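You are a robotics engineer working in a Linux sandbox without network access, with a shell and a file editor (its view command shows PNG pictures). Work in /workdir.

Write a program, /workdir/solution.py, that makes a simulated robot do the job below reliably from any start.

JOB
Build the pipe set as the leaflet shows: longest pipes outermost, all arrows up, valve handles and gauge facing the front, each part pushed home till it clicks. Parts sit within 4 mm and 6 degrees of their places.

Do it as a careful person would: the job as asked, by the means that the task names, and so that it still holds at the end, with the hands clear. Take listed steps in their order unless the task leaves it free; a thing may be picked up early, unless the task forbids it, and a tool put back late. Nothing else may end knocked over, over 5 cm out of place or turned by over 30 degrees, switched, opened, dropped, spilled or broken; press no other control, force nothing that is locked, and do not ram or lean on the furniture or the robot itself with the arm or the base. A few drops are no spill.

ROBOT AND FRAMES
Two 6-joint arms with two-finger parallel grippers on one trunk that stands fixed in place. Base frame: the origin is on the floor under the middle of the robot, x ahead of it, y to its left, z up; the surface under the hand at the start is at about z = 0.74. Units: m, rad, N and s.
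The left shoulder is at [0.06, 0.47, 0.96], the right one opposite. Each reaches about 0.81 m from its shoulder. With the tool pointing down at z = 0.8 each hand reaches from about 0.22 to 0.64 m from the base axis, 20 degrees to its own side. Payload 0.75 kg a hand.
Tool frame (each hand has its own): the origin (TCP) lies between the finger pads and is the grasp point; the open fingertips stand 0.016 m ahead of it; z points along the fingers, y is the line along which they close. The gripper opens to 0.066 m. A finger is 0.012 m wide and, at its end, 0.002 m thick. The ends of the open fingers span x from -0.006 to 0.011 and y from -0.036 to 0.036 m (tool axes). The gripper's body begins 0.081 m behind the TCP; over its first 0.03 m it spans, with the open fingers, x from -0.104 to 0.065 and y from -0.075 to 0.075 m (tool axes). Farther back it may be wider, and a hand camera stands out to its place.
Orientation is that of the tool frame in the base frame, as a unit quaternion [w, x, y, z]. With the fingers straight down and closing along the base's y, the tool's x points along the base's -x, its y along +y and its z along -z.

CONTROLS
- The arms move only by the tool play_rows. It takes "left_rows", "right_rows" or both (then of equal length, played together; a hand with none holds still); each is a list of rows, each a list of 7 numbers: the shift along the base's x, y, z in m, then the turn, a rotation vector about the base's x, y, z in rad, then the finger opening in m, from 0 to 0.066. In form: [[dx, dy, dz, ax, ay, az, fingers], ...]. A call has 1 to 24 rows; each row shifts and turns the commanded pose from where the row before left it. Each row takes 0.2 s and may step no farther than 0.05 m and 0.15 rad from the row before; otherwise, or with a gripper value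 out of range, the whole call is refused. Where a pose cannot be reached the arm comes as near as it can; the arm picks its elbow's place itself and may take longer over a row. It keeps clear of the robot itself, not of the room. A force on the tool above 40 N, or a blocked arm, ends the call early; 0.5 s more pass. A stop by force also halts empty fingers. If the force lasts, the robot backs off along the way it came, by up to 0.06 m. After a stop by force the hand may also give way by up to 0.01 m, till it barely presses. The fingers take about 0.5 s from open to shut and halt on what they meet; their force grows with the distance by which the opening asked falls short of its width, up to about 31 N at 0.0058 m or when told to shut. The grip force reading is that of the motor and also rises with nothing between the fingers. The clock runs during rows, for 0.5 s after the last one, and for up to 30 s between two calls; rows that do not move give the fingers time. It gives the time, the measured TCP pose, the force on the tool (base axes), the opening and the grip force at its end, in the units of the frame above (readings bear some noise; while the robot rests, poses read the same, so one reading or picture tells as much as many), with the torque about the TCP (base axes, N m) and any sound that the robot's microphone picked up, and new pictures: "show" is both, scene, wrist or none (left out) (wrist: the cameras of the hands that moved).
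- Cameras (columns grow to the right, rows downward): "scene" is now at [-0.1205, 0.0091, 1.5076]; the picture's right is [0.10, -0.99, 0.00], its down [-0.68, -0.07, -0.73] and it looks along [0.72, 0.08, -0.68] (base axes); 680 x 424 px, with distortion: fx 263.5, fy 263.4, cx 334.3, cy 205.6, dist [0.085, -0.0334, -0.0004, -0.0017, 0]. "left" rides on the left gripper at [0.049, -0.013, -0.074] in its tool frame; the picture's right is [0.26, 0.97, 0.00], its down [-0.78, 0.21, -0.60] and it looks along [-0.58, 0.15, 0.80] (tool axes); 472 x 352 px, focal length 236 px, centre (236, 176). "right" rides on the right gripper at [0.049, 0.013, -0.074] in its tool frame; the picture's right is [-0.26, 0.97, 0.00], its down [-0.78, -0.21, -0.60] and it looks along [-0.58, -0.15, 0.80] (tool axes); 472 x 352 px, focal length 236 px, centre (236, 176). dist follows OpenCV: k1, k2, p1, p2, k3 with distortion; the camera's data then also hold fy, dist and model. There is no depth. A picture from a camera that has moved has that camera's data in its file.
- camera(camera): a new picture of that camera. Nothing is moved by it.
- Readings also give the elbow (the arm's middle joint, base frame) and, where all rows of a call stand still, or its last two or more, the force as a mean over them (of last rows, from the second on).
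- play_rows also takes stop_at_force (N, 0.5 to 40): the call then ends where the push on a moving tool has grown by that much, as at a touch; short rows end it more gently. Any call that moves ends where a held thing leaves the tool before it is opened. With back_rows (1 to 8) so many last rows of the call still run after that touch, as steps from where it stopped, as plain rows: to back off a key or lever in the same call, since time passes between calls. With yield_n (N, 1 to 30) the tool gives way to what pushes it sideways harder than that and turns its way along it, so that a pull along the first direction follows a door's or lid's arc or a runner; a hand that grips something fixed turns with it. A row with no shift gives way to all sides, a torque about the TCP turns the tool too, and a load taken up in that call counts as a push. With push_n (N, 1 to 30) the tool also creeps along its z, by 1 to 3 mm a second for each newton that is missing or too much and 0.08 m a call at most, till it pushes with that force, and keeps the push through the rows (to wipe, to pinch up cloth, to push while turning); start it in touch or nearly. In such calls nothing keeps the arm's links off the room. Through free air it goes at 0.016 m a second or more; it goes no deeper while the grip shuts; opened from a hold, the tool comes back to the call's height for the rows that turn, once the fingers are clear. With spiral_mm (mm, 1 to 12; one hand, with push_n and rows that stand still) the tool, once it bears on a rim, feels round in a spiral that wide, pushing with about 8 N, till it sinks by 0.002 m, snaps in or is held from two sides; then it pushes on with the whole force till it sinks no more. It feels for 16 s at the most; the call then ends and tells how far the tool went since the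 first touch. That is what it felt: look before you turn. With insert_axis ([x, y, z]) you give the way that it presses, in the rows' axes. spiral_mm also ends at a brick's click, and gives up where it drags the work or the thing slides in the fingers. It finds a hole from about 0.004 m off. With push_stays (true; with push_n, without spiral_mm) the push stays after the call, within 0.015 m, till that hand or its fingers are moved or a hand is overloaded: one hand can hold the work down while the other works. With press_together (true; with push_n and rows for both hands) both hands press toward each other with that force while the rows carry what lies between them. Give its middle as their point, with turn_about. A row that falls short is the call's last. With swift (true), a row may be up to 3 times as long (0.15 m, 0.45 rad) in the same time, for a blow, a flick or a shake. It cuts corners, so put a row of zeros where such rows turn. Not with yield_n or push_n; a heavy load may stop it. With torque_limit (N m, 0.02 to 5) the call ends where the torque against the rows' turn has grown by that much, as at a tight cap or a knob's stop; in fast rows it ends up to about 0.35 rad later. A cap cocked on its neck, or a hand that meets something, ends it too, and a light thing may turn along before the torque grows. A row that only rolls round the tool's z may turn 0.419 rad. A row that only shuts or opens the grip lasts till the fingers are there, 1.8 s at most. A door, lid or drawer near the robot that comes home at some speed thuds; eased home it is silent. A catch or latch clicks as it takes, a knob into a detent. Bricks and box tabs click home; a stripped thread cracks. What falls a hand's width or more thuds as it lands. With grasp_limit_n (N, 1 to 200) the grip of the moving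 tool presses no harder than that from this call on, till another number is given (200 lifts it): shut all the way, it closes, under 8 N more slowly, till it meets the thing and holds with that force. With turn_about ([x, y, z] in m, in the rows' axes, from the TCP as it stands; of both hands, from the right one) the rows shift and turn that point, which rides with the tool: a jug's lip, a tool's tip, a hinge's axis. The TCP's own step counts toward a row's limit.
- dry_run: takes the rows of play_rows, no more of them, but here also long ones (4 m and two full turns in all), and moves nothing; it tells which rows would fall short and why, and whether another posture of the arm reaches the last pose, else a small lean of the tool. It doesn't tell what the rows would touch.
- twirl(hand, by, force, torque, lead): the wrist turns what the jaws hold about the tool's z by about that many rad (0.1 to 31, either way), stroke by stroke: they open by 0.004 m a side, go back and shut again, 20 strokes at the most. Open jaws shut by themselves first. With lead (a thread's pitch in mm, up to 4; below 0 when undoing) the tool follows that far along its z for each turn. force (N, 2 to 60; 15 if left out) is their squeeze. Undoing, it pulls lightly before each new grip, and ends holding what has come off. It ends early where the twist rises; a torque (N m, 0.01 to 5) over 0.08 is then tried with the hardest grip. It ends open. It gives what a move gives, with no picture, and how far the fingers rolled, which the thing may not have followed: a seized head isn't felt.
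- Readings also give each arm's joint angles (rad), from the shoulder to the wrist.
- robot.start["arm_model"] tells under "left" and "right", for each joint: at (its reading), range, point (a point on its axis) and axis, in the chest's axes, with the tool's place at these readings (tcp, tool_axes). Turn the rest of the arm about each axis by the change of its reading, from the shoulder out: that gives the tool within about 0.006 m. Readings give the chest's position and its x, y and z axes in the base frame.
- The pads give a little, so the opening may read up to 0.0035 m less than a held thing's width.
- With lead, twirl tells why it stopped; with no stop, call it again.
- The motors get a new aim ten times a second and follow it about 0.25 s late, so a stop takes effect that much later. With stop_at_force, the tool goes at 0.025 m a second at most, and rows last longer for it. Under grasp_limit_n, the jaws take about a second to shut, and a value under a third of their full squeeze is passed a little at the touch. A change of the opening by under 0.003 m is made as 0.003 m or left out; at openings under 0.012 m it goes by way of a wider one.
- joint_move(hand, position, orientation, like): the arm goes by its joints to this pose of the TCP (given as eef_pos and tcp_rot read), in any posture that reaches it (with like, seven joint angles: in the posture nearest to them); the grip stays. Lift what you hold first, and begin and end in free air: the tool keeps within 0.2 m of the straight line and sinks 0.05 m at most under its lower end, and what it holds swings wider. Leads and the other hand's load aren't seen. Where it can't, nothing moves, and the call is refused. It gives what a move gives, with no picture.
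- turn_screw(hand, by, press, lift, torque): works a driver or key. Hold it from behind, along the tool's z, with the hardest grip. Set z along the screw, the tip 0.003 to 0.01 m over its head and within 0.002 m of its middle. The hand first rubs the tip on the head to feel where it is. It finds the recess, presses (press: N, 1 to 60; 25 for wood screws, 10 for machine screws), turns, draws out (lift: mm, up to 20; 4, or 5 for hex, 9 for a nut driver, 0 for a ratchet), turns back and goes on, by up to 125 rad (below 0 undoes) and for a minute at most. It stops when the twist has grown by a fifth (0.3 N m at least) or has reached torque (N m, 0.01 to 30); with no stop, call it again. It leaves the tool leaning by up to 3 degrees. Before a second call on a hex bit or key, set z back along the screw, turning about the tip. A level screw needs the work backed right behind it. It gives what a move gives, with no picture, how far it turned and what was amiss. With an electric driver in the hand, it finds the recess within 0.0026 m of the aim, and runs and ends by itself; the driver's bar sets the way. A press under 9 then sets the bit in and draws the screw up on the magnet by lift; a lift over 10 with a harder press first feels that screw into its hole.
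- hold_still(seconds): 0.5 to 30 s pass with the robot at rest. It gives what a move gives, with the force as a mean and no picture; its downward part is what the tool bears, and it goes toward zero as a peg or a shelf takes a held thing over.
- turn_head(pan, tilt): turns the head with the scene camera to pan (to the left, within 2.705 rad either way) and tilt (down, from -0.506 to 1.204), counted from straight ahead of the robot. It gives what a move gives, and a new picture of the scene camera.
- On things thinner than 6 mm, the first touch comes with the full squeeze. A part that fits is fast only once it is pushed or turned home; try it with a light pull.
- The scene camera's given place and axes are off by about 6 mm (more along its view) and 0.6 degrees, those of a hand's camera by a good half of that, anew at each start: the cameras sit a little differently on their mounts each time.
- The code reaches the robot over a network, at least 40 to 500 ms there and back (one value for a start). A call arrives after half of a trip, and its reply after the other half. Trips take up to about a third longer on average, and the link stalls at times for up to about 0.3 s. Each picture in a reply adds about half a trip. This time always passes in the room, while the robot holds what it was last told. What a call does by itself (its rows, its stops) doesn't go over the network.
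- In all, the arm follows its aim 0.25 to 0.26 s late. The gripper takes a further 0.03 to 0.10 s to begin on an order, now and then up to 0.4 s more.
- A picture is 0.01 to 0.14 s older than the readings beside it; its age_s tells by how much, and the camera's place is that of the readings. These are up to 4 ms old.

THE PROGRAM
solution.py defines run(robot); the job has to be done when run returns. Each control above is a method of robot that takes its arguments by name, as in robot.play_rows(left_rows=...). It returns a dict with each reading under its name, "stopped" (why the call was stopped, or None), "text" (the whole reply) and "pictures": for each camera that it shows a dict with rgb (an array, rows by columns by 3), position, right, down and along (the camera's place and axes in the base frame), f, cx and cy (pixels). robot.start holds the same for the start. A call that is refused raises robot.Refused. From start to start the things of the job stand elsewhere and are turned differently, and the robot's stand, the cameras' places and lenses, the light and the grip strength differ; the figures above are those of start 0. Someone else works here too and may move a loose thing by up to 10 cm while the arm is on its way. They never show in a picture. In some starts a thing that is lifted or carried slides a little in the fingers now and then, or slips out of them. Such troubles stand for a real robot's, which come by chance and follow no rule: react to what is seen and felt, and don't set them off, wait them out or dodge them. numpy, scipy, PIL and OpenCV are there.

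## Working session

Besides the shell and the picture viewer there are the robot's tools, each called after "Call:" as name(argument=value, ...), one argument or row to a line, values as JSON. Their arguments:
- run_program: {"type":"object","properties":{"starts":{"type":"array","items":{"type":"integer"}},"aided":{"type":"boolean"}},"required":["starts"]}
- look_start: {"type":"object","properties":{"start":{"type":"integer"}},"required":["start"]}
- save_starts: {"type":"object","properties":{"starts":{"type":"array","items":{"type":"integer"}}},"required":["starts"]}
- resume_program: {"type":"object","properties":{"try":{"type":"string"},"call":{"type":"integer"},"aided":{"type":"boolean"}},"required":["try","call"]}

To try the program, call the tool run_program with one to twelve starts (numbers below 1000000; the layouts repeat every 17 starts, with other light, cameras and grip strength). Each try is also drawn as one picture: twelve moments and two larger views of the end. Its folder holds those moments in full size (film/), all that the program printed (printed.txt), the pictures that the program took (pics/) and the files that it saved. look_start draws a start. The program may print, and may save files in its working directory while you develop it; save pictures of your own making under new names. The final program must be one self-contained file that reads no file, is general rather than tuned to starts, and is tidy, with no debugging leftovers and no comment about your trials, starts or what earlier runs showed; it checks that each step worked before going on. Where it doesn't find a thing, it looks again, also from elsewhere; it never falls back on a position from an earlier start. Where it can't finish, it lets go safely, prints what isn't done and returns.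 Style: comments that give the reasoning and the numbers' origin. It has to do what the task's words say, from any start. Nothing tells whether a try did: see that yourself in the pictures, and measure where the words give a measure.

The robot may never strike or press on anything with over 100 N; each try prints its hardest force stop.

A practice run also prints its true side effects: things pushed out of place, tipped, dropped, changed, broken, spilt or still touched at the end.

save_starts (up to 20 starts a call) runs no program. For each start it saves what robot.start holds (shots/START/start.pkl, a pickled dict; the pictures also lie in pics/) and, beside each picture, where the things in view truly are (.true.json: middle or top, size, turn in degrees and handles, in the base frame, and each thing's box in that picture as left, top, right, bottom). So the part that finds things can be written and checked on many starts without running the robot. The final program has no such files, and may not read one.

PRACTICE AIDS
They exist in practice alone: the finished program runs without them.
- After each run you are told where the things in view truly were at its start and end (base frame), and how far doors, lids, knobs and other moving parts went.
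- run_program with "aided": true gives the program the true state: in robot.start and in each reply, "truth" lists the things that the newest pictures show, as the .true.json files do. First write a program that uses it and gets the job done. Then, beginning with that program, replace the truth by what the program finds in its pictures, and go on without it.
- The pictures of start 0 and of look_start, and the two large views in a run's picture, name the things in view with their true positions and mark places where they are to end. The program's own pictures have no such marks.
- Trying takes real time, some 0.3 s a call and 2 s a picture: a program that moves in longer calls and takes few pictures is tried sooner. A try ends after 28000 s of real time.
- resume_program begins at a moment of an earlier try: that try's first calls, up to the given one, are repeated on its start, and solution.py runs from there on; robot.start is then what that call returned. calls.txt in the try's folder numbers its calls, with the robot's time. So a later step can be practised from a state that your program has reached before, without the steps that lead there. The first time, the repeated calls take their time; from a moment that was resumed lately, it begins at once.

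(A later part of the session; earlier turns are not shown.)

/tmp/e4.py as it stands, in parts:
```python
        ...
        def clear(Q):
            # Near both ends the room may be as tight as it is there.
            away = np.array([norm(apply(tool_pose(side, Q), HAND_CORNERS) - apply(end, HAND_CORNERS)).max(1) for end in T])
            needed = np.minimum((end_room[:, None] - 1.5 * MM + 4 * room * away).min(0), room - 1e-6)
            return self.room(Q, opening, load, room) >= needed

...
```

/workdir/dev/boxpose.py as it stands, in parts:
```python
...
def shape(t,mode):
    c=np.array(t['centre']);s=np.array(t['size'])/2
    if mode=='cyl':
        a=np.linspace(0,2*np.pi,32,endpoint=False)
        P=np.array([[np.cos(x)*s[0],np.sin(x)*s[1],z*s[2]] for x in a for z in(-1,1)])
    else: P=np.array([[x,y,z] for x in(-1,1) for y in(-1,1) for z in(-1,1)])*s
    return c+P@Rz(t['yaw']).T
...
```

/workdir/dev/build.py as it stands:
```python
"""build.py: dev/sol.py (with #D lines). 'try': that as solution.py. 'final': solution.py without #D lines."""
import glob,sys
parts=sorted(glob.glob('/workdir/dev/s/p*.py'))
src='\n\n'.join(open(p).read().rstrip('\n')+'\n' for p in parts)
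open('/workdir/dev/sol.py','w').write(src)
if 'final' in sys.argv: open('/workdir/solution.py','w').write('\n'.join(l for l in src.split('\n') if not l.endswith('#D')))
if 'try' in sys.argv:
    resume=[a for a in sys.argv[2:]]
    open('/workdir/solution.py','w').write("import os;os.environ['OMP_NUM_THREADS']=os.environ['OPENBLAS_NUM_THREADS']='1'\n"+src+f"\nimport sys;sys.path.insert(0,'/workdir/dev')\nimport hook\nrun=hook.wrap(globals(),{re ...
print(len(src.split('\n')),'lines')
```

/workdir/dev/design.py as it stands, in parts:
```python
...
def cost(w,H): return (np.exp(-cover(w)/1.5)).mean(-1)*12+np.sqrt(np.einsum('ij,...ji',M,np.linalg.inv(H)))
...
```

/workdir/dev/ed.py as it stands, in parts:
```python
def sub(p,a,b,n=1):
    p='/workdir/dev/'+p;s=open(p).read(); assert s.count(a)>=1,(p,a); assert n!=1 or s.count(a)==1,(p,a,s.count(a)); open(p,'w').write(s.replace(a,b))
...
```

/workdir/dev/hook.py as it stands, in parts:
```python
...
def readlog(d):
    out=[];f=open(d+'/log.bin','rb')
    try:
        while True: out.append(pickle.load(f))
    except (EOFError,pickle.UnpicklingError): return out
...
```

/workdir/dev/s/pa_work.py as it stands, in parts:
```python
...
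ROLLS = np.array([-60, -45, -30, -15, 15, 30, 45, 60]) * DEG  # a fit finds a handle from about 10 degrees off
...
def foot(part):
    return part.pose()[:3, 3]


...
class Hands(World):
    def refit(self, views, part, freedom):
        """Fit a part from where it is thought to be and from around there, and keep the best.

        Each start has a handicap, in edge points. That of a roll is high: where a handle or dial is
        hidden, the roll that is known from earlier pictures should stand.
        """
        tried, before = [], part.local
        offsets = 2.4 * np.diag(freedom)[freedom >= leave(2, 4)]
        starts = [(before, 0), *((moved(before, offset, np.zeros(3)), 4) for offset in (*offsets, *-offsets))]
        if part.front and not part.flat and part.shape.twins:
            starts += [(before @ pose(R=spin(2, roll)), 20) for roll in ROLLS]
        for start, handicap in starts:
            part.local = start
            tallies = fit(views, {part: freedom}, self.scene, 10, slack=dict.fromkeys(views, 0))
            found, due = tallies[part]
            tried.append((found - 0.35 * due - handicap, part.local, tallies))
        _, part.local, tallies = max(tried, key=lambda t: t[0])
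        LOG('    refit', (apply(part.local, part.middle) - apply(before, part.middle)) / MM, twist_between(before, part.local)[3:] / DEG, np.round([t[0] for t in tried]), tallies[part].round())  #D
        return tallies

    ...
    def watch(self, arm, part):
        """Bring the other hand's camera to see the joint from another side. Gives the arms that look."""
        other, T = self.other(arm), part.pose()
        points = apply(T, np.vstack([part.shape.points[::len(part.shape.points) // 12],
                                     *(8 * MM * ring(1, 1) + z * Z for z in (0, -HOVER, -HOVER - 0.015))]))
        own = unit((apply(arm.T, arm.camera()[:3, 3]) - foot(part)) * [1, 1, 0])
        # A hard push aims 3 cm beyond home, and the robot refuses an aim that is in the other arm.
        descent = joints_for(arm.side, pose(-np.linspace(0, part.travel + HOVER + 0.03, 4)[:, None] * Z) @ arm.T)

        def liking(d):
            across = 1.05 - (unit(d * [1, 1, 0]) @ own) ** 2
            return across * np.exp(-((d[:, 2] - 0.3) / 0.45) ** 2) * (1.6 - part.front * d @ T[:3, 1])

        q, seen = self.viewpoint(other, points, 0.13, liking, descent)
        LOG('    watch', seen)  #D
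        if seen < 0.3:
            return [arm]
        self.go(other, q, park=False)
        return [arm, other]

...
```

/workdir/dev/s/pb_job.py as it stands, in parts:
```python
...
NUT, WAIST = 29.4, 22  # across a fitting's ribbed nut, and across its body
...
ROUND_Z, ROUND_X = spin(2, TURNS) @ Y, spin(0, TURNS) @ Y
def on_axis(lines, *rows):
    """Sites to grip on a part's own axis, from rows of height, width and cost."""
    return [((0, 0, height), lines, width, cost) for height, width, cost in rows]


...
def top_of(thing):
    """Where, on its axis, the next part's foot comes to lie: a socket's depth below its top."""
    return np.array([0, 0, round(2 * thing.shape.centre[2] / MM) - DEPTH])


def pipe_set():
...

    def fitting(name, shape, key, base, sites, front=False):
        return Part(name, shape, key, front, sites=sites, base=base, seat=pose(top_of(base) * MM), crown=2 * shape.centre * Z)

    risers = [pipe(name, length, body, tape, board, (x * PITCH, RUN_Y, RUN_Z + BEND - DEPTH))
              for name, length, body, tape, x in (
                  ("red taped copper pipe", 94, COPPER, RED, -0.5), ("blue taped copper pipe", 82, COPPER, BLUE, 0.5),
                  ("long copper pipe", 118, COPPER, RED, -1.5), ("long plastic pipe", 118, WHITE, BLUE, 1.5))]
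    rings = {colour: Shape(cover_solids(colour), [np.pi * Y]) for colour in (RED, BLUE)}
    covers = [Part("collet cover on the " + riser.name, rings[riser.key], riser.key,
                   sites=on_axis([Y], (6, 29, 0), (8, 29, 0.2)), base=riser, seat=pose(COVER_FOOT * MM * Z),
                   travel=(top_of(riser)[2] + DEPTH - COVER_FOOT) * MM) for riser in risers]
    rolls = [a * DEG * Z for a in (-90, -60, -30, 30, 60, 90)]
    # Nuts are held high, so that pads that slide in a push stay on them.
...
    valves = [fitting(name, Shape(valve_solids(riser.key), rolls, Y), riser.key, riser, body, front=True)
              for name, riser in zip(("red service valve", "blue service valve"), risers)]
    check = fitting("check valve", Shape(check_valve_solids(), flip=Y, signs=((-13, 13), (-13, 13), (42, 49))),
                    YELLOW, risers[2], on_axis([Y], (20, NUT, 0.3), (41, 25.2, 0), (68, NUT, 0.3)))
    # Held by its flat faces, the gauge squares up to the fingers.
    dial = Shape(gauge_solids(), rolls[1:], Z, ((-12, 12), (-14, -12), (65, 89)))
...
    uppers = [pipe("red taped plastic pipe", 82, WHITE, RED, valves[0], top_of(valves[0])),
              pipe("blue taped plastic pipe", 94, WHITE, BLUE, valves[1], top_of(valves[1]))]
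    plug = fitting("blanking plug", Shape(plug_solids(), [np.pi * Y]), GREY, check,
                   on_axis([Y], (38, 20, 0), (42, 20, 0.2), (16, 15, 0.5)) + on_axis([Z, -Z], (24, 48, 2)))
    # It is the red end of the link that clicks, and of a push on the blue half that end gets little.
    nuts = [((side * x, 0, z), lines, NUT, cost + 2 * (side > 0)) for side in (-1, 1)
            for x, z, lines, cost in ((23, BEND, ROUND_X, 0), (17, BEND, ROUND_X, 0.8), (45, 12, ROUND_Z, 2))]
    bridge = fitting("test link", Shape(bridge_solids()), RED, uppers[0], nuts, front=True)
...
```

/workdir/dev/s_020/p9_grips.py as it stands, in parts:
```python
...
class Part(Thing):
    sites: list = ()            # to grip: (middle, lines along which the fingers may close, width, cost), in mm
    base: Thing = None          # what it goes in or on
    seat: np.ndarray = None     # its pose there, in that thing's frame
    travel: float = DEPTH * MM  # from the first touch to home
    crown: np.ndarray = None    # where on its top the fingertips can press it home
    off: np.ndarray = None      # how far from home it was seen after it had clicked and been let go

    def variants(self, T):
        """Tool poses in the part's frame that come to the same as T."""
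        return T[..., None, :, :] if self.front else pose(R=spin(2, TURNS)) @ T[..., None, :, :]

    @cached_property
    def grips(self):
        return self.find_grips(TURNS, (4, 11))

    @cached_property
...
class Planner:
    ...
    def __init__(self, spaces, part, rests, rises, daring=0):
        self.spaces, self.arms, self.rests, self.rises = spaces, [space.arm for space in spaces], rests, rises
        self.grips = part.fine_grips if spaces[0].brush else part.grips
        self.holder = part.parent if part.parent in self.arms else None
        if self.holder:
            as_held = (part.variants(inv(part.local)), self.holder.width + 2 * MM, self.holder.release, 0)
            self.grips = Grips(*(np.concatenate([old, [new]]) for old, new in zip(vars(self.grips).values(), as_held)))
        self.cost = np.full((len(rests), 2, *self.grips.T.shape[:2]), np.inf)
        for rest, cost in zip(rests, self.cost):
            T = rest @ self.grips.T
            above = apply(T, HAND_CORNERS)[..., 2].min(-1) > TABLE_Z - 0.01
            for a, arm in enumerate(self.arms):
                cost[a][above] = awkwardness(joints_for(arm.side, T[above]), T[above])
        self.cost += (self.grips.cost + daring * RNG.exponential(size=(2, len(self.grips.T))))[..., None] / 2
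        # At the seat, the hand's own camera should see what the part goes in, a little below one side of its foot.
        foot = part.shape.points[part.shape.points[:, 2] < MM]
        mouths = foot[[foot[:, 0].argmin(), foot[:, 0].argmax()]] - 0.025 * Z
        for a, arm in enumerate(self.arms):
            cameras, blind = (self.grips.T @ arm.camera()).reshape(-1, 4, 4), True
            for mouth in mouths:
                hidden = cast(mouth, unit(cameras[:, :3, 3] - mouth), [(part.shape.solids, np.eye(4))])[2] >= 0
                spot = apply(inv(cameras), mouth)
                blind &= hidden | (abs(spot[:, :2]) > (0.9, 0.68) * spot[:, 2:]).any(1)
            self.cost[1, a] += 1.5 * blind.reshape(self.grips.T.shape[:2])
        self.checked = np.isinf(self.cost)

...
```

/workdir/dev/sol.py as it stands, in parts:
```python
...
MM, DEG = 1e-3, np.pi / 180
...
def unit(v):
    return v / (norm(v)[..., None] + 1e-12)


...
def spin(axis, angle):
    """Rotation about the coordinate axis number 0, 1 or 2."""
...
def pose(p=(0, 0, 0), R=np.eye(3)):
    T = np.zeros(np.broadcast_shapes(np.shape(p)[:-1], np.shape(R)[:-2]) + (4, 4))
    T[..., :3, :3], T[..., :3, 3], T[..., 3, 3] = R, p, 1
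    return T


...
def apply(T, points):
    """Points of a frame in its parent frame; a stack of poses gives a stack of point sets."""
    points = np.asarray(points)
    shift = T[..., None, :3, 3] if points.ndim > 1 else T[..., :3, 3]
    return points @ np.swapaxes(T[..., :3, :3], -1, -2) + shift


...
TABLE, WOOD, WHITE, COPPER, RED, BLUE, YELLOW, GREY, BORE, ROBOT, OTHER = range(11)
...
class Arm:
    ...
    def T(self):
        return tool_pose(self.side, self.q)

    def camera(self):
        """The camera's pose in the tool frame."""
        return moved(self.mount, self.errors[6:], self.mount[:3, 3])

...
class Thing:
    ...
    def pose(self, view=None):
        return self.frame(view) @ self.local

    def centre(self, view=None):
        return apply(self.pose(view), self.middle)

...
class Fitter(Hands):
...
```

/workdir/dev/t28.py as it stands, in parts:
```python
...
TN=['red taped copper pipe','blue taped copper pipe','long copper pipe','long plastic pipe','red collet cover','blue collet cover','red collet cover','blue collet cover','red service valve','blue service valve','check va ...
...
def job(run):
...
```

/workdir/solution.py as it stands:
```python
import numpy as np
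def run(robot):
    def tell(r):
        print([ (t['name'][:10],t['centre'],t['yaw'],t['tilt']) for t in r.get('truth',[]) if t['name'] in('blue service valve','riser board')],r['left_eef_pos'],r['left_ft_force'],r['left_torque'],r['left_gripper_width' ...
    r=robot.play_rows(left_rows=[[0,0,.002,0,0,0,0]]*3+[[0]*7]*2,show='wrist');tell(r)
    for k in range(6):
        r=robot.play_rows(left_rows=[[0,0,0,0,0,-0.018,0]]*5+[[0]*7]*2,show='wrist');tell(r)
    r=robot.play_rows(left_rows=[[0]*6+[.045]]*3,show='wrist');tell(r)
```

View /workdir/v/a.png

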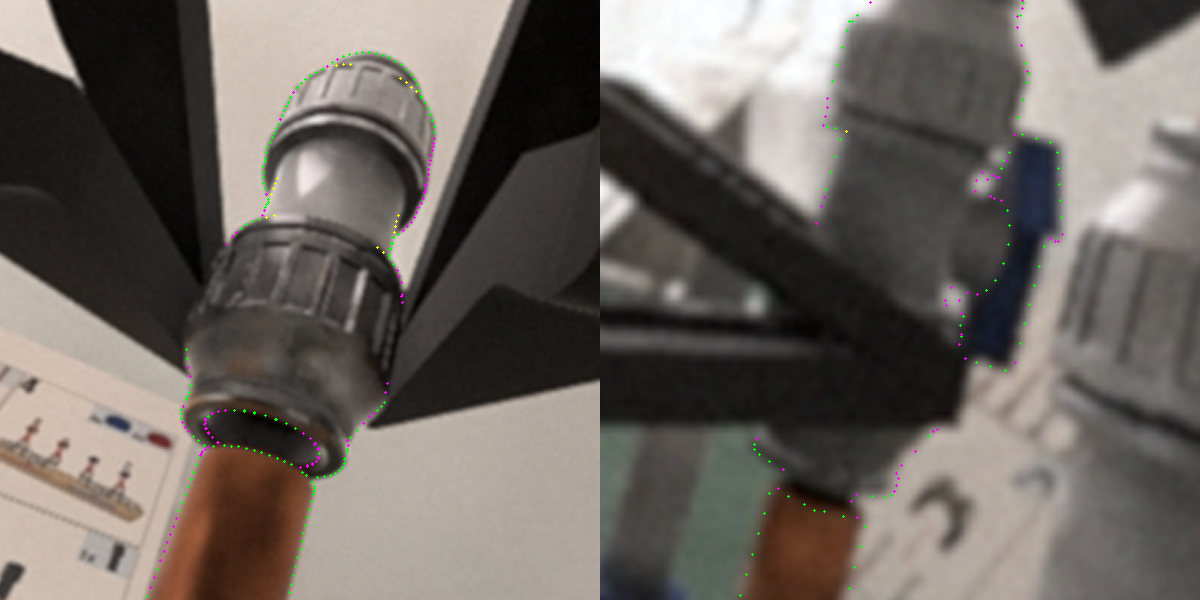

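```bash
cd /workdir/dev; cat > t40.py <<'E'
import t28
from t28 import *
os.environ['ONLY']='service|gauge'
me=Fitter.measure;INFO=[]
def measure(w,views,part,*a):
    r=me(w,views,part,*a);out=[]
    wings=[-Y] if 'valve' in part.name else [X,-X];h=.038 if 'valve' in part.name else .077
    for v in views:
        d=unit(apply(inv(part.pose(v)),v.eye)-h*Z)
        out.append('%.2f %s'%(max((1-(d@np.cross(Z,g))**2)*(d@g>-.5) for g in wings),d.round(1)))
    INFO[:]=out;return r
Fitter.measure=measure
lu=Fitter.line_up;ALL=[]
def line_up(w,arms,part):
    try: lu(w,arms,part)
    finally: ALL.append(list(INFO))
Fitter.line_up=line_up
def one(run):
    ALL.clear();res=job(run)
    return [f"{r[0][-2:]} {r[1]} {TN[r[2]][:4]} {r[5][-1][3]:5.1f} "+' | '.join(i) for r,i in zip(res,ALL)]
runs=sorted(os.path.basename(p) for g in sys.argv[1].split(',') for p in glob.glob('/workdir/runs/'+g))
print('\n'.join(sum(mp.Pool(2).map(one,runs,1),[])))
E
python3 t40.py '019_*,020_*' | grep -v push | sed 's/  */ /g'
```

```text
020_start35 434 the blue service valve is held another way than planned
19 343 red -0.5 0.99 [ 0.1 -0.9 0.4] | 0.29 [-0.8 -0.5 0.1]
19 375 blue -0.9 0.93 [ 0.3 -0.6 0.8] | 0.51 [-0.7 -0.7 0. ]
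20 389 red -0.3 0.98 [ 0.1 -0.8 -0.6] | 0.02 [ 1. -0. 0.2]
20 443 blue -0.2 0.99 [-0.1 -0.8 -0.6] | 0.05 [ 1. -0.2 -0.1]
24 406 red 1.1 1.00 [-0.1 -0.8 0.6] | 0.07 [ 1. -0.3 0.1]
24 442 blue 0.9 0.88 [-0.3 -0.8 0.4] | 0.14 [-0.9 -0.4 0.1]
25 354 red -1.3 0.80 [ 0.4 -0.6 0.6] | 0.48 [-0.7 -0.7 -0. ]
25 394 blue 0.7 0.89 [-0.3 -0.7 0.6] | 0.27 [-0.9 -0.5 0.1]
26 356 red -1.1 0.00 [-0.2 0.7 0.6] | 0.28 [-0.8 -0.5 0.1]
26 413 blue 0.7 0.88 [-0.3 -0.7 0.6] | 0.24 [-0.9 0.5 0.1]
26 428 blue 0.2 0.88 [-0.3 -0.7 0.6] | 0.08 [-1. 0.3 0.1]
26 507 blue 0.7 0.87 [-0.4 -0.7 0.7] | 0.00 [-0.8 0.7 0. ]
26 542 blue -0.8 0.00 [-0.4 0.7 -0.6] | 0.42 [-0.8 -0.6 0. ]
27 310 red -0.7 0.88 [ 0.3 -0.7 0.6] | 0.03 [1. 0. 0.2]
27 339 blue -0.2 0.64 [ 0.6 -0.5 0.6] | 0.58 [-0.7 -0.7 0.1]
28 298 red -0.6 0.89 [ 0.3 -0.8 0.4] | 0.05 [-1. -0.2 0. ]
28 341 blue 0.6 0.95 [-0.2 -0.4 0.9] | 0.03 [ 1. -0.2 0.1]
29 298 red -0.3 0.99 [ 0.1 -0.6 -0.8] | 0.03 [1. 0.2 0.1]
29 317 red -1.1 0.99 [ 0.1 -0.6 -0.8] | 0.06 [ 1. -0. 0.2]
29 390 red -0.6 0.99 [-0.1 -0.8 -0.6] | 0.06 [ 1. -0.1 0.2]
29 407 red 0.2 1.00 [-0. -0.7 -0.7] | 0.01 [ 1. -0. 0.1]
29 451 blue -0.2 0.63 [ 0.6 -0.5 0.6] | 0.74 [-0.5 -0.9 0.1]
30 420 red -0.2 0.77 [0.5 0.4 0.8] | 0.58 [ 0.6 -0.8 0.1]
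30 457 blue 0.0 0.78 [0.5 0.5 0.8] | 0.66 [ 0.6 -0.8 0.1]
31 302 red -0.9 0.63 [ 0.6 -0.4 0.7] | 0.74 [-0.5 -0.9 0.1]
31 374 blue 0.4 0.94 [-0.2 -0.4 0.9] | 0.02 [ 1. -0.1 0. ]
33 312 red -0.1 0.00 [-0.4 0.7 0.6] | 0.02 [ 1. 0.1 -0. ]
33 360 blue 1.7 0.00 [0.1 0.8 0.6] | 0.11 [-0.9 0.3 0.1]
34 304 red -0.1 0.98 [ 0.1 -0.6 -0.8] | 0.03 [ 1. -0.2 0. ]
34 345 blue -1.2 0.91 [ 0.3 -0.7 0.6] | 0.29 [-0.8 -0.5 0.1]
35 355 red 0.8 0.93 [-0.3 -0.7 0.6] | 0.04 [ 1. -0.2 0.1]
35 434 blue 0.0 0.91 [-0.3 -0.7 0.6] | 0.10 [ 0.9 -0.3 0.1]
37 440 red 0.1 0.88 [ 0.3 -0.7 -0.6] | 0.12 [0.9 0.3 0.2]
37 490 blue 0.4 0.99 [-0.1 -0.8 -0.6] | 0.04 [ 1. -0.2 0.1]
37 508 blue -0.4 1.00 [-0.1 -0.7 -0.7] | 0.07 [ 1. -0.2 0.1]
38 337 red -0.1 0.00 [0.4 0.8 0.4] | 0.08 [-1. 0.3 0.1]
38 392 blue 4.5 0.00 [ 0.1 0.7 -0.7] | 0.14 [-0.9 0.4 0. ]
39 328 red -0.1 0.99 [-0.1 -0.9 -0.4] | 0.02 [ 1. -0.1 0.1]
39 397 blue 0.7 0.90 [-0.3 -0.3 0.9] | 0.39 [ 0.8 -0.6 0.1]
40 334 red 0.0 0.99 [-0.1 -0.8 -0.6] | 0.02 [ 1. -0. 0.1]
40 379 blue -1.7 0.88 [ 0.3 -0.5 0.8] | 0.28 [-0.8 -0.5 0.2]
```

```bash
cd /workdir/dev; python3 - <<'E'
from ed import sub,cut
sub('s/p9_grips.py','''    off: np.ndarray = None      # how far from home it was seen after it had clicked and been let go

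''','''    wings: list = ()            # the sides to which its handle or dial stands out
    off: np.ndarray = None      # how far from home it was seen after it had clicked and been let go

    def roll_sight(self, d):
        """How well its turn about its own z shows, from 0 to 1, to a camera in the direction d (its own axes)."""
        sights = [(1 - (d @ np.cross(Z, wing)) ** 2) * (d @ wing > -0.5) for wing in self.wings]
        return np.max(sights, 0) if sights else 1

''')
sub('s/p9_grips.py','''            self.cost[1, a] += 1.5 * blind.reshape(self.grips.T.shape[:2])''','''            lacks = 1.5 * blind + 0.8 * (1 - part.roll_sight(unit(cameras[:, :3, 3] - part.middle)))
            self.cost[1, a] += lacks.reshape(self.grips.T.shape[:2])''')
sub('s/p9_grips.py','''should see what the part goes in, a little below one side of its foot.''','''should see the part's turn, and what it goes in: below one side of its foot.''')
sub('s/pa_work.py','''        own = unit((apply(arm.T, arm.camera()[:3, 3]) - foot(part)) * [1, 1, 0])
''','''        own = unit(apply(arm.T, arm.camera()[:3, 3]) - part.centre())
''')
sub('s/pa_work.py','''            across = 1.05 - (unit(d * [1, 1, 0]) @ own) ** 2
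            return across * np.exp(-((d[:, 2] - 0.3) / 0.45) ** 2) * (1.6 - part.front * d @ T[:3, 1])''','''            across = 1.05 - (unit(d * [1, 1, 0]) @ unit(own * [1, 1, 0])) ** 2
            roll = np.clip(part.roll_sight(own @ T[:3, :3]) + part.roll_sight(d @ T[:3, :3]), 0.03, 0.6)
            return across * roll * np.exp(-((d[:, 2] - 0.3) / 0.45) ** 2) * (1.6 - part.front * d @ T[:3, 1])''')
sub('s/pa_work.py','''        if part.front and not part.flat and part.shape.twins:
            starts += [(before @ pose(R=spin(2, roll)), 20) for roll in ROLLS]
''','''        starts += [(before @ pose(R=spin(2, roll)), 20) for roll in ROLLS if part.wings]
''')
sub('s/pb_job.py','''    def fitting(name, shape, key, base, sites, front=False):
        return Part(name, shape, key, front, sites=sites, base=base, seat=pose(top_of(base) * MM), crown=2 * shape.centre * Z)
''','''    def fitting(name, shape, key, base, sites, **more):
        return Part(name, shape, key, sites=sites, base=base, seat=pose(top_of(base) * MM), crown=2 * shape.centre * Z, **more)
''')
sub('s/pb_job.py','''riser, body, front=True)''','''riser, body, front=True, wings=[-Y])''')
sub('s/pb_job.py','''    faces = [((0, -1, height), [Y, -Y], 25, 0) for height in (70, 84)]
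    gauge = fitting("gauge", dial, YELLOW, risers[3], on_axis(ROUND_Z, (20, NUT, 1.5), (38, 22, 2.5)) + faces, front=True)''','''    sites = [((0, -1, height), [Y, -Y], 25, 0) for height in (70, 84)] + on_axis(ROUND_Z, (20, NUT, 1.5), (38, 22, 2.5))
    gauge = fitting("gauge", dial, YELLOW, risers[3], sites, front=True, wings=[X, -X])''')
E
python3 build.py; cat t16.py; ./lg.sh 020_start49 0 9999 'FORCED|TROUBLE|found' | tail -20
```

```text
2478 lines
from t15 import *
def loadf(k):
    L=pickle.load(open(f'/workdir/runs/{RUNS[k]}/log.pkl','rb'))
    w=Fitter(Fake(L[0][2]));P,w.table.local,w.strange,E=pickle.load(open(f'/workdir/dev/cache/found{k}.pkl','rb'))
    P=P[:3]+[P[i] for i in (3,4,5,6,9,10,11,12,13,14,15,16,7,8,17,18)]
    for s,p in zip(w.things,P): s.attach(w.table,p)
    return w
def fake(w,full):
    def advance(_,p,aside=False):
        t=time.process_time();s=''
        while not aside and (nb:=w.in_the_way(p)): advance(0,nb,True)
        try:
          for _ in range(8):
            m=w.next_move(p,aside,0);arm=m.arm;T=m.place@m.grip;op=m.opening
            q=joints_for(arm.side,T);sp=w.space(arm,[p],[]);g=apply(m.grip,[.003,0,.004])*1000
            s+=f" | {m.cost:.1f} {arm.side[0]} {m.kind} th{np.degrees(np.arctan2(-T[2,0],-T[2,2])):.0f} lw{leeway(q):.2f} rm{sp.room(q[None],op)[0]*1000:.0f}"+(f" h{g[2]:.0f}" if m.kind in('pick','take_over') else '')
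            for a in w.arms: a.held=None
            if m.kind in('pick','take_over'):
                arm.reading=q-arm.errors[:6];p.attach(arm,m.place);arm.held=p;arm.release=op;arm.width=m.width-.002
            else:
                p.attach(w.table,m.place)
                if m.kind=='seat' or aside: break
        except Trouble as e: s+=' FAIL '+str(e)
        for a in w.arms: a.held=None
        if not aside: p.parent=p.base;p.local=p.seat
        if full or aside or s.count('|')>3 or 'FAIL' in s or 'rm-' in s or time.process_time()-t>15: print(f'  {"ASIDE "*aside}{p.name[-16:]:16s} {time.process_time()-t:.0f}s',s,flush=True)
        return True
    w.advance=advance;w.slide_board=lambda g:w.board.attach(w.table,g)
if __name__=='__main__':
  G=None;sol.LOG=lambda *a:print(*[round(x,2) if isinstance(x,float) else x for x in a]);np.set_printoptions(precision=1)
  for k in map(int,sys.argv[1:]):
    w=loadf(k);print('start',k,flush=True);fake(w,len(sys.argv)==2)
    if G:
        for p,g in zip(w.parts,G): p.__dict__['grips']=g
    else:
        t=time.process_time();G=[p.grips for p in w.parts];print([g.T.shape[:2] for g in G],time.process_time()-t)
    t=time.process_time();[w.freedom(p,1,1) for p in w.parts];w.persist(w.place_board);w.sort_out();print('  room',round(time.process_time()-t))
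    for p in w.parts: w.advance(0,p)
    print('  cpu',round(time.process_time()-t))
 71 228s FORCED DROP blue taped copper pipe [501.6 57.9 966.2]
 73 232s TROUBLE the part has slipped out
 82 256s found [('blue taped copper pipe', ([474.1, 33.7, 762.8]))]
 227 661s FORCED DROP cover blue taped copper pipe [ 513. 71. 1020.4]
 229 664s TROUBLE the part has slipped out
 239 691s found [('cover blue taped copper pipe', ([695.5, 76.6, 746.1]))]
 241 697s TROUBLE neither hand can take the cover blue taped copper pipe to its place
 248 717s found []
 251 729s TROUBLE neither hand can take the cover blue taped copper pipe to its place
 257 744s found []
 259 749s TROUBLE neither hand can take the cover blue taped copper pipe to its place
 266 770s found []
 270 781s TROUBLE neither hand can take the cover blue taped copper pipe to its place
 276 799s found []
 276 799s TROUBLE neither hand can take the cover blue taped copper pipe to its place
 282 816s found []
 282 816s TROUBLE neither hand can take the cover blue taped copper pipe to its place
 288 836s found []
 288 836s TROUBLE neither hand can take the cover blue taped copper pipe to its place
```

```bash
cd /workdir/dev; export OMP_NUM_THREADS=1 OPENBLAS_NUM_THREADS=1; (timeout 560 python3 t16.py 0 1 2 3 4 5 6 7 > /tmp/a.txt 2>&1 &) ; timeout 560 python3 t16.py 8 9 10 11 12 13 14 15 16 > /tmp/b.txt 2>&1; sleep 5; cat /tmp/a.txt /tmp/b.txt | grep -E "start|FAIL|cpu|Error|valve|gauge" | cut -c1-230
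```

```text
start 0
  cpu 46
start 1
  ue service valve 4s  FAIL neither hand can take the blue service valve to its place
  cpu 59
start 2
  cpu 54
start 3
  cpu 52
start 4
  cpu 49
start 5
  cpu 46
start 6
  cpu 51
start 7
  cpu 50
start 8
  cpu 54
start 9
  cpu 67
start 10
  cpu 61
start 11
  cpu 52
start 12
  cpu 48
start 13
  cpu 76
start 14
  ASIDE gauge            1s  | 0.3 r pick th45 lw0.50 rm12 h84 | 0.1 r set_down th45 lw0.68 rm12
  cpu 50
start 15
  cpu 53
start 16
  cpu 44
```

```bash
cd /workdir/dev; export OMP_NUM_THREADS=1 OPENBLAS_NUM_THREADS=1; python3 t16.py 1 | grep -E "valve|board|ASIDE|brush"| cut -c1-230; grep -h "SERVICE VALVE.* pick" ../runs/020_start35/log.txt ../runs/020_start37/log.txt ../runs/020_start38/log.txt ../runs/019_start2[069]/log.txt | cut -c1-140;  grep -h -B1 "SERVICE VALVE.* pick" ../runs/020_start3[578]/log.txt ../runs/019_start2[069]/log.txt | grep brush
```

```text
    brush 2.0
  ed service valve 5s  | 3.9 r pick th20 lw0.73 rm1 h68 | 1.4 r seat th-51 lw0.45 rm8
  ue service valve 4s  FAIL neither hand can take the blue service valve to its place
  check valve      2s  | 2.6 r pick th45 lw0.10 rm6 h46 | 0.4 r seat th45 lw0.26 rm12
 331  962s RED SERVICE VALVE  pick right 3.18 pitch -10 at [ 6.9  4.  22.1] q [0.7 0.4 2.2 0.3 0.7 1.4]
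 411 1185s BLUE SERVICE VALVE  pick right 6.1 pitch 27 at [ 0.   6.8 16.2] q [-0.3  0.3  2.5  0.3  0.9 -2.4]
 391 1064s RED SERVICE VALVE  pick right 7.03 pitch 0 at [ 6.1  3.5 58. ] q [0.6 0.6 1.8 0.5 0.6 0.3]
 417 1134s RED SERVICE VALVE  pick right 7.37 pitch 0 at [-6.1  3.5 58. ] q [ 1.   0.9  1.3 -0.3  0.8  2.6]
 469 1266s BLUE SERVICE VALVE  pick right 6.06 pitch -17 at [ 6.1  3.5 58. ] q [-0.1  0.4  2.2  0.4  0.8  0.4]
 316  744s RED SERVICE VALVE  pick right 8.11 pitch 15 at [ 8.7 -6.3 35.7] q [ 0.8  0.6  1.8 -0.5  0.8  1.2]
 371  871s BLUE SERVICE VALVE  pick right 5.02 pitch 45 at [ 0.  0. 58.] q [ 0.6  0.3  2.3 -1.3  0.8  2.4]
 368  977s RED SERVICE VALVE  pick right 7.07 pitch 0 at [ 6.1  3.5 58. ] q [0.6 0.6 1.8 0.5 0.6 0.3]
 421 1102s BLUE SERVICE VALVE  pick right 6.11 pitch -18 at [ 6.1  3.5 58. ] q [-0.1  0.4  2.2  0.4  0.8  0.4]
 331  922s RED SERVICE VALVE  pick right 6.5 pitch 15 at [ 6.8 -6.3 36.2] q [ 1.   0.6  1.8 -0.3  1.   1.9]
 402 1128s BLUE SERVICE VALVE  pick right 1.71 pitch 30 at [ 0.  0. 58.] q [ 0.7  0.   2.7 -1.1  0.5  2.2]
 476 1340s BLUE SERVICE VALVE  pick right 1.04 pitch 30 at [ 0.  0. 58.] q [ 0.6  0.7  1.6  0.5  1.2 -2.3]
 497 1399s BLUE SERVICE VALVE  pick right 0.88 pitch 30 at [ 0.  0. 58.] q [ 0.6  0.5  1.8  0.7  0.9 -2. ]
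 278  669s RED SERVICE VALVE  pick right 7.43 pitch -3 at [ 5.9  3.4 56.2] q [ 0.7  0.5  1.9 -0.1  0.8  0.1]
 381  928s RED SERVICE VALVE  pick left 4.28 pitch 0 at [-1.8 -6.8 18. ] q [-1.   0.7  1.6  0.4  0.9 -0.4]
 443 1073s BLUE SERVICE VALVE  pick right 3.1 pitch 30 at [ 0.  0. 58.] q [-0.1  0.   2.7  1.3  0.4 -2.2]
 331  962s     brush 2.0
 316  744s     brush 2.0
```

```bash
cd /workdir/dev; export OMP_NUM_THREADS=1 OPENBLAS_NUM_THREADS=1; python3 - <<'E'
from ed import sub,cut
sub('s/pb_job.py','''    # Nuts are held high, so that pads that slide in a push stay on them.
    body = on_axis(ROUND_Z, (20, NUT, 0.3), (38, WAIST, 0), (62, NUT, 0.2)) + [((0, -6.3, 38), [Y, -Y], 35.3, 1.5)]''','''    # Nuts are best held high, so that pads that slide in a push stay on them.
    body = on_axis(ROUND_Z, (16, NUT, 1.3), (20, NUT, 0.3), (38, WAIST, 0), (57, NUT, 1), (62, NUT, 0.2))
    body += [((0, -6.3, 38), [Y, -Y], 35.3, 1.5)]''')
E
python3 build.py; (for k in 1 3 4; do python3 t16.py $k; done > /tmp/a.txt 2>&1 &) ; for k in 9 12 16; do python3 t16.py $k; done > /tmp/b.txt 2>&1; sleep 15; cat /tmp/a.txt /tmp/b.txt | grep -E "start|FAIL|cpu|Error|service|brush|^\[" | cut -c1-230
```

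```text
2479 lines
start 1
[(272, 24), (237, 24), (325, 24), (324, 24), (96, 24), (96, 24), (96, 24), (96, 24), (2431, 1), (2431, 1), (131, 24), (1360, 1), (237, 24), (271, 24), (235, 24), (2874, 1)] 6.374666556
  ed service valve 1s  | 4.9 r pick th-12 lw0.34 rm5 h19 | 1.5 r seat th60 lw0.18 rm11
  ue service valve 5s  | 6.2 r pick th27 lw0.47 rm5 h14 | 4.2 l take_over th-63 lw0.46 rm12 h62 | 0.3 l seat th30 lw0.50 rm12
  cpu 57
start 3
[(272, 24), (237, 24), (325, 24), (324, 24), (96, 24), (96, 24), (96, 24), (96, 24), (2431, 1), (2431, 1), (131, 24), (1360, 1), (237, 24), (271, 24), (235, 24), (2874, 1)] 6.53577965
  ed service valve 2s  | 6.6 r pick th-0 lw0.30 rm4 h62 | 4.7 l take_over th-86 lw0.51 rm12 h20 | 0.6 l seat th90 lw0.35 rm12
  ue service valve 3s  | 6.3 r pick th48 lw0.24 rm6 h65 | 4.9 l take_over th62 lw0.56 rm12 h20 | 0.8 l seat th90 lw0.23 rm12
  cpu 56
start 4
[(272, 24), (237, 24), (325, 24), (324, 24), (96, 24), (96, 24), (96, 24), (96, 24), (2431, 1), (2431, 1), (131, 24), (1360, 1), (237, 24), (271, 24), (235, 24), (2874, 1)] 6.665735666
    brush 2.0
  ed service valve 10s  | 8.0 r pick th8 lw0.57 rm3 h37 | 6.8 l take_over th-42 lw0.61 rm12 h62 | 2.7 l seat th45 lw0.30 rm12
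  ue service valve 2s  | 5.2 r pick th45 lw0.21 rm7 h67 | 3.5 r seat th45 lw0.26 rm4
  cpu 54
start 9
[(272, 24), (237, 24), (325, 24), (324, 24), (96, 24), (96, 24), (96, 24), (96, 24), (2431, 1), (2431, 1), (131, 24), (1360, 1), (237, 24), (271, 24), (235, 24), (2874, 1)] 6.489515532
  ed service valve 3s  | 6.8 r pick th16 lw0.57 rm8 h36 | 5.1 l take_over th34 lw0.61 rm12 h62 | 1.1 l seat th30 lw0.46 rm12
  ue service valve 3s  | 1.1 r pick th30 lw0.25 rm12 h62 | 0.4 r seat th30 lw0.56 rm12
  cpu 65
start 12
[(272, 24), (237, 24), (325, 24), (324, 24), (96, 24), (96, 24), (96, 24), (96, 24), (2431, 1), (2431, 1), (131, 24), (1360, 1), (237, 24), (271, 24), (235, 24), (2874, 1)] 5.9112537419999995
  ed service valve 2s  | 6.2 r pick th-4 lw0.52 rm8 h36 | 4.3 l take_over th87 lw0.49 rm12 h62 | 0.3 l seat th30 lw0.58 rm12
  ue service valve 2s  | 3.4 r pick th30 lw0.13 rm12 h62 | 2.1 r seat th30 lw0.46 rm12
  cpu 50
start 16
[(272, 24), (237, 24), (325, 24), (324, 24), (96, 24), (96, 24), (96, 24), (96, 24), (2431, 1), (2431, 1), (131, 24), (1360, 1), (237, 24), (271, 24), (235, 24), (2874, 1)] 6.8761106199999995
  ed service valve 3s  | 2.6 r pick th30 lw0.12 rm12 h62 | 1.3 r seat th30 lw0.31 rm12
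  ue service valve 2s  | 7.1 r pick th19 lw0.31 rm10 h38 | 5.6 l take_over th-42 lw0.58 rm12 h62 | 1.1 l seat th30 lw0.43 rm12
  cpu 46
```

```bash
cd /workdir/dev; sed -i "s/^MODES=.*/MODES=['']/" hook.py; python3 build.py final; python3 -m pyflakes ../solution.py 2>&1 | head
```

```text
2479 lines
python3.13: No module named pyflakes
```

Call:
run_program(
  starts=[50,52],
)

```text
start 50: the program ran to its end; ended at 1620 s after 594 calls; force stops 0; side effects: none; picture: runs/022_start50/film.png
truly, at the start (base frame, m): riser board middle [0.571, 0.005, 0.777], turned 97.0 degrees; red taped copper pipe middle [0.48, 0.42, 0.792], turned -100.0 degrees; blue taped copper pipe middle [0.464, 0.321, 0.786], turned -100.0 degrees; long copper pipe middle [0.552, 0.458, 0.804], turned -100.0 degrees; long plastic pipe middle [0.543, 0.409, 0.804], turned -100.0 degrees; red collet cover middle [0.343, 0.193, 0.747], turned 37.0 degrees; red collet cover middle [0.347, -0.204, 0.747], turned -134.0 degrees; blue collet cover middle [0.368, 0.415, 0.747], turned -4.0 degrees; blue collet cover middle [0.448, 0.055, 0.747], turned 103.0 degrees; red service valve middle [0.463, -0.283, 0.79], turned -83.0 degrees; blue service valve middle [0.477, -0.461, 0.761], turned -55.0 degrees; check valve middle [0.49, -0.387, 0.767], turned 58.0 degrees; push-on gauge middle [0.569, -0.417, 0.803], turned -83.0 degrees; red taped plastic pipe middle [0.535, 0.36, 0.786], turned -100.0 degrees; blue taped plastic pipe middle [0.489, 0.469, 0.792], turned -100.0 degrees; grey blanking plug middle [0.459, 0.58, 0.749], turned -163.0 degrees
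truly, at the end (base frame, m): riser board middle [0.566, 0.01, 0.777], turned 97.0 degrees; red taped copper pipe middle [0.567, -0.035, 0.835], turned 164.0 degrees; long copper pipe middle [0.578, -0.125, 0.847], turned 91.0 degrees; long plastic pipe middle [0.544, 0.143, 0.847], turned -88.0 degrees; red collet cover middle [0.567, -0.035, 0.817], turned -30.0 degrees; red collet cover middle [0.578, -0.125, 0.817], turned -23.0 degrees; blue collet cover middle [0.555, 0.054, 0.817], turned 87.0 degrees; blue collet cover middle [0.544, 0.143, 0.817], turned 14.0 degrees; red service valve middle [0.571, -0.035, 0.893], turned 97.0 degrees; blue service valve middle [0.56, 0.054, 0.881], turned 97.0 degrees; check valve middle [0.578, -0.125, 0.92], turned -176.0 degrees; push-on gauge middle [0.544, 0.143, 0.93], turned 97.0 degrees; red taped plastic pipe middle [0.567, -0.035, 0.945], turned 153.0 degrees; blue taped plastic pipe middle [0.555, 0.054, 0.939], turned -63.0 degrees; grey blanking plug middle [0.578, -0.125, 0.958], turned 137.0 degrees; test link middle [0.561, 0.009, 0.986], turned 97.0 degrees
16 of 16 parts have clicked home.

start 52: the program ran to its end; ended at 1661 s after 644 calls; force stops 0; side effects: none; picture: runs/022_start52/film.png
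truly, at the start (base frame, m): riser board middle [0.397, 0.035, 0.777], turned -91.0 degrees; red taped copper pipe middle [0.23, 0.384, 0.792], turned -88.0 degrees; blue taped copper pipe middle [0.233, 0.284, 0.786], turned -88.0 degrees; long copper pipe middle [0.293, 0.436, 0.804], turned -88.0 degrees; long plastic pipe middle [0.294, 0.386, 0.804], turned -88.0 degrees; red collet cover middle [0.293, 0.15, 0.747], turned -35.0 degrees; red collet cover middle [0.523, -0.175, 0.747], turned 43.0 degrees; blue collet cover middle [0.385, 0.367, 0.747], turned 31.0 degrees; blue collet cover middle [0.278, 0.001, 0.747], turned 64.0 degrees; red service valve middle [0.274, -0.243, 0.759], turned 66.0 degrees; blue service valve middle [0.216, -0.456, 0.759], turned -145.0 degrees; check valve middle [0.257, -0.352, 0.793], turned -96.0 degrees; push-on gauge middle [0.332, -0.439, 0.803], turned -96.0 degrees; red taped plastic pipe middle [0.296, 0.336, 0.786], turned -88.0 degrees; blue taped plastic pipe middle [0.229, 0.434, 0.792], turned -88.0 degrees; grey blanking plug middle [0.366, 0.292, 0.749], turned 76.0 degrees
truly, at the end (base frame, m): riser board middle [0.396, 0.034, 0.777], turned -91.0 degrees; red taped copper pipe middle [0.401, 0.079, 0.835], turned 74.0 degrees; blue taped copper pipe middle [0.4, -0.011, 0.829], turned 44.0 degrees; long copper pipe middle [0.402, 0.169, 0.847], turned -101.0 degrees; long plastic pipe middle [0.399, -0.101, 0.847], turned 135.0 degrees; red collet cover middle [0.402, 0.169, 0.817], turned 150.0 degrees; red collet cover middle [0.401, 0.079, 0.817], turned -10.0 degrees; blue collet cover middle [0.4, -0.011, 0.817], turned -125.0 degrees; blue collet cover middle [0.399, -0.101, 0.817],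 turned -61.0 degrees; red service valve middle [0.397, 0.079, 0.893], turned -92.0 degrees; blue service valve middle [0.395, -0.011, 0.881], turned -91.0 degrees; check valve middle [0.402, 0.169, 0.92], turned -158.0 degrees; push-on gauge middle [0.399, -0.101, 0.93], turned -89.0 degrees; red taped plastic pipe middle [0.401, 0.079, 0.945], turned 111.0 degrees; blue taped plastic pipe middle [0.4, -0.011, 0.939], turned 15.0 degrees; grey blanking plug middle [0.402, 0.169, 0.958], turned 89.0 degrees
Looking again: the collet cover on the blue taped copper pipe is not where it was.
16 of 16 parts have clicked home.
```

View /workdir/runs/022_start52/film.png

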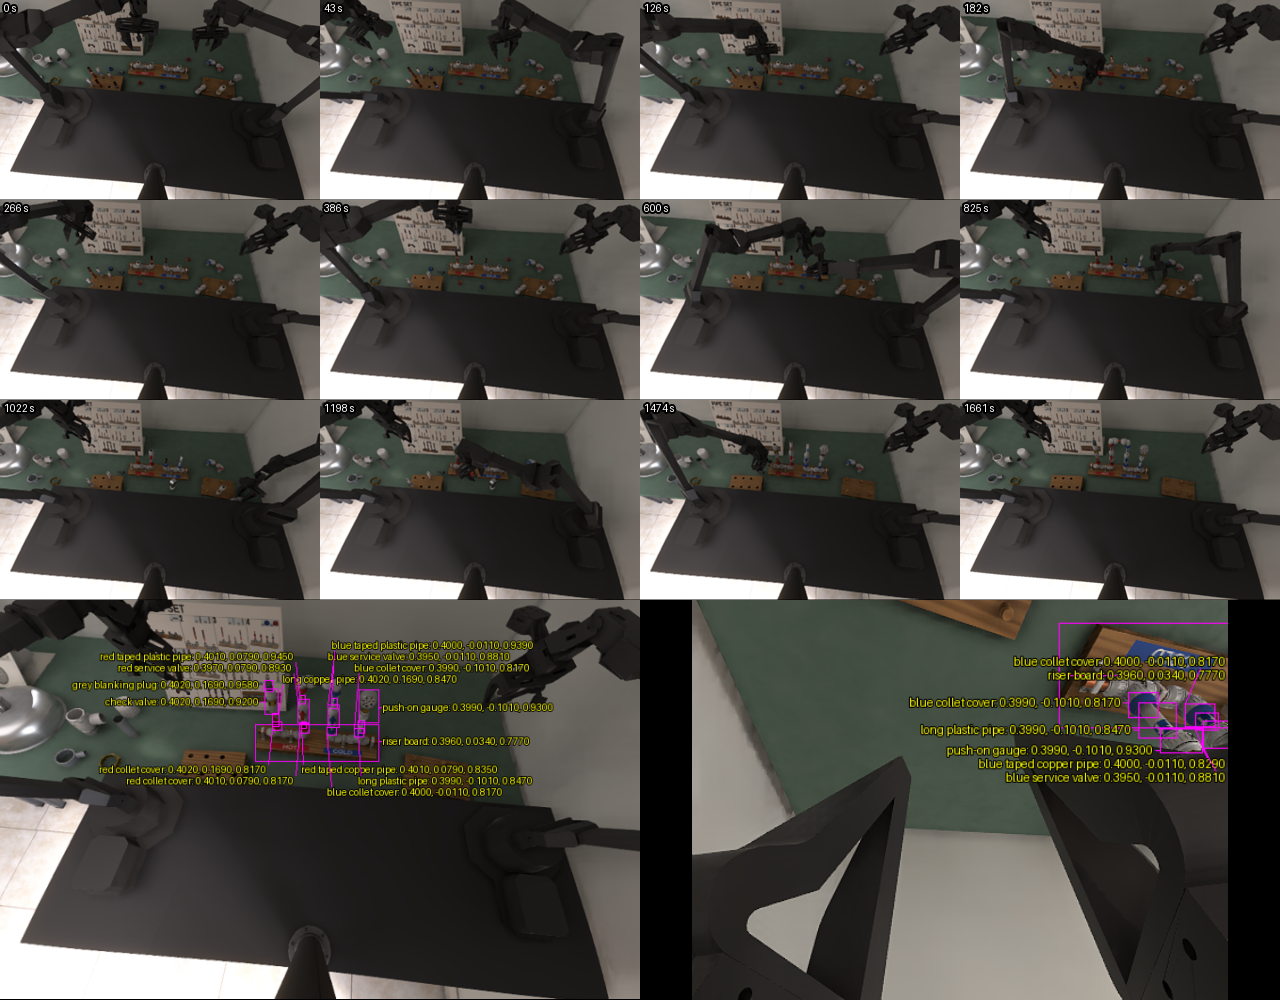

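```bash
cd /workdir; ls runs/022_start52 runs/022_start52/film; cat runs/022_start52/printed.txt | tail; grep -c . runs/022_start52/calls.txt; du -sh runs; df -h . | tail -1
```

```text
runs/022_start52:
calls.txt
film
film.png
pics
printed.txt
solution.py

runs/022_start52/film:
00_0s.png
01_43s.png
02_126s.png
03_182s.png
04_266s.png
05_386s.png
06_600s.png
07_825s.png
08_1022s.png
09_1198s.png
10_1474s.png
11_1661s.png
Looking again: the collet cover on the blue taped copper pipe is not where it was.
16 of 16 parts have clicked home.
644
6.5G	runs
/dev/vda        252G  8.2G   74G  11% /
```

```bash
cd /workdir/dev; cat > endchk.py <<'E'
"""last truth of every thing in aided runs: tilt, and the largest tilt ever seen"""
import hook,glob,sys
for d in sorted(sum((glob.glob('/workdir/runs/'+g) for g in sys.argv[1].split(',')),[])):
    last={};mx=0;keys=set()
    for x in hook.readlog(d):
        ts=x[3].get('truth') or []
        for t in ts:
            k=t['name']+(('%d'%(t['centre'][1]*25)) if 'cover' in t['name'] else '')
            if 'cover' not in t['name'] or abs(t['centre'][2]-.817)<.002: last[k]=t
            mx=max(mx,t.get('tilt',0));keys|=set(t)
    print(d[-2:],'max tilt',mx,[(k,t['tilt']) for k,t in last.items() if t.get('tilt',0)>3], 'link' , [ (t['centre'][2],t['yaw']-last['riser board']['yaw']) for k,t in last.items() if 'link' in k])
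print(keys)
E
python3 endchk.py '020_*'
```

```text
30 max tilt 91 [] link []
31 max tilt 108 [] link []
33 max tilt 137 [] link []
34 max tilt 111 [('push-on gauge', 63), ('grey blanking plug', 85)] link []
35 max tilt 87 [] link []
37 max tilt 104 [] link []
38 max tilt 95 [] link []
39 max tilt 121 [] link []
40 max tilt 143 [] link []
49 max tilt 180 [('check valve', 90), ('grey blanking plug', 85)] link []
{'centre', 'yaw', 'size', 'tilt', 'name', 'foot_top_z'}
```

```bash
cd /workdir/dev; cp ../solution.py final_022.py; cp -r s s_022; rm -rf ../runs/01[0-2]_* ../runs/016_* ../runs/017_* ../runs/018_*; python3 build.py try
```

```text
2479 lines
```

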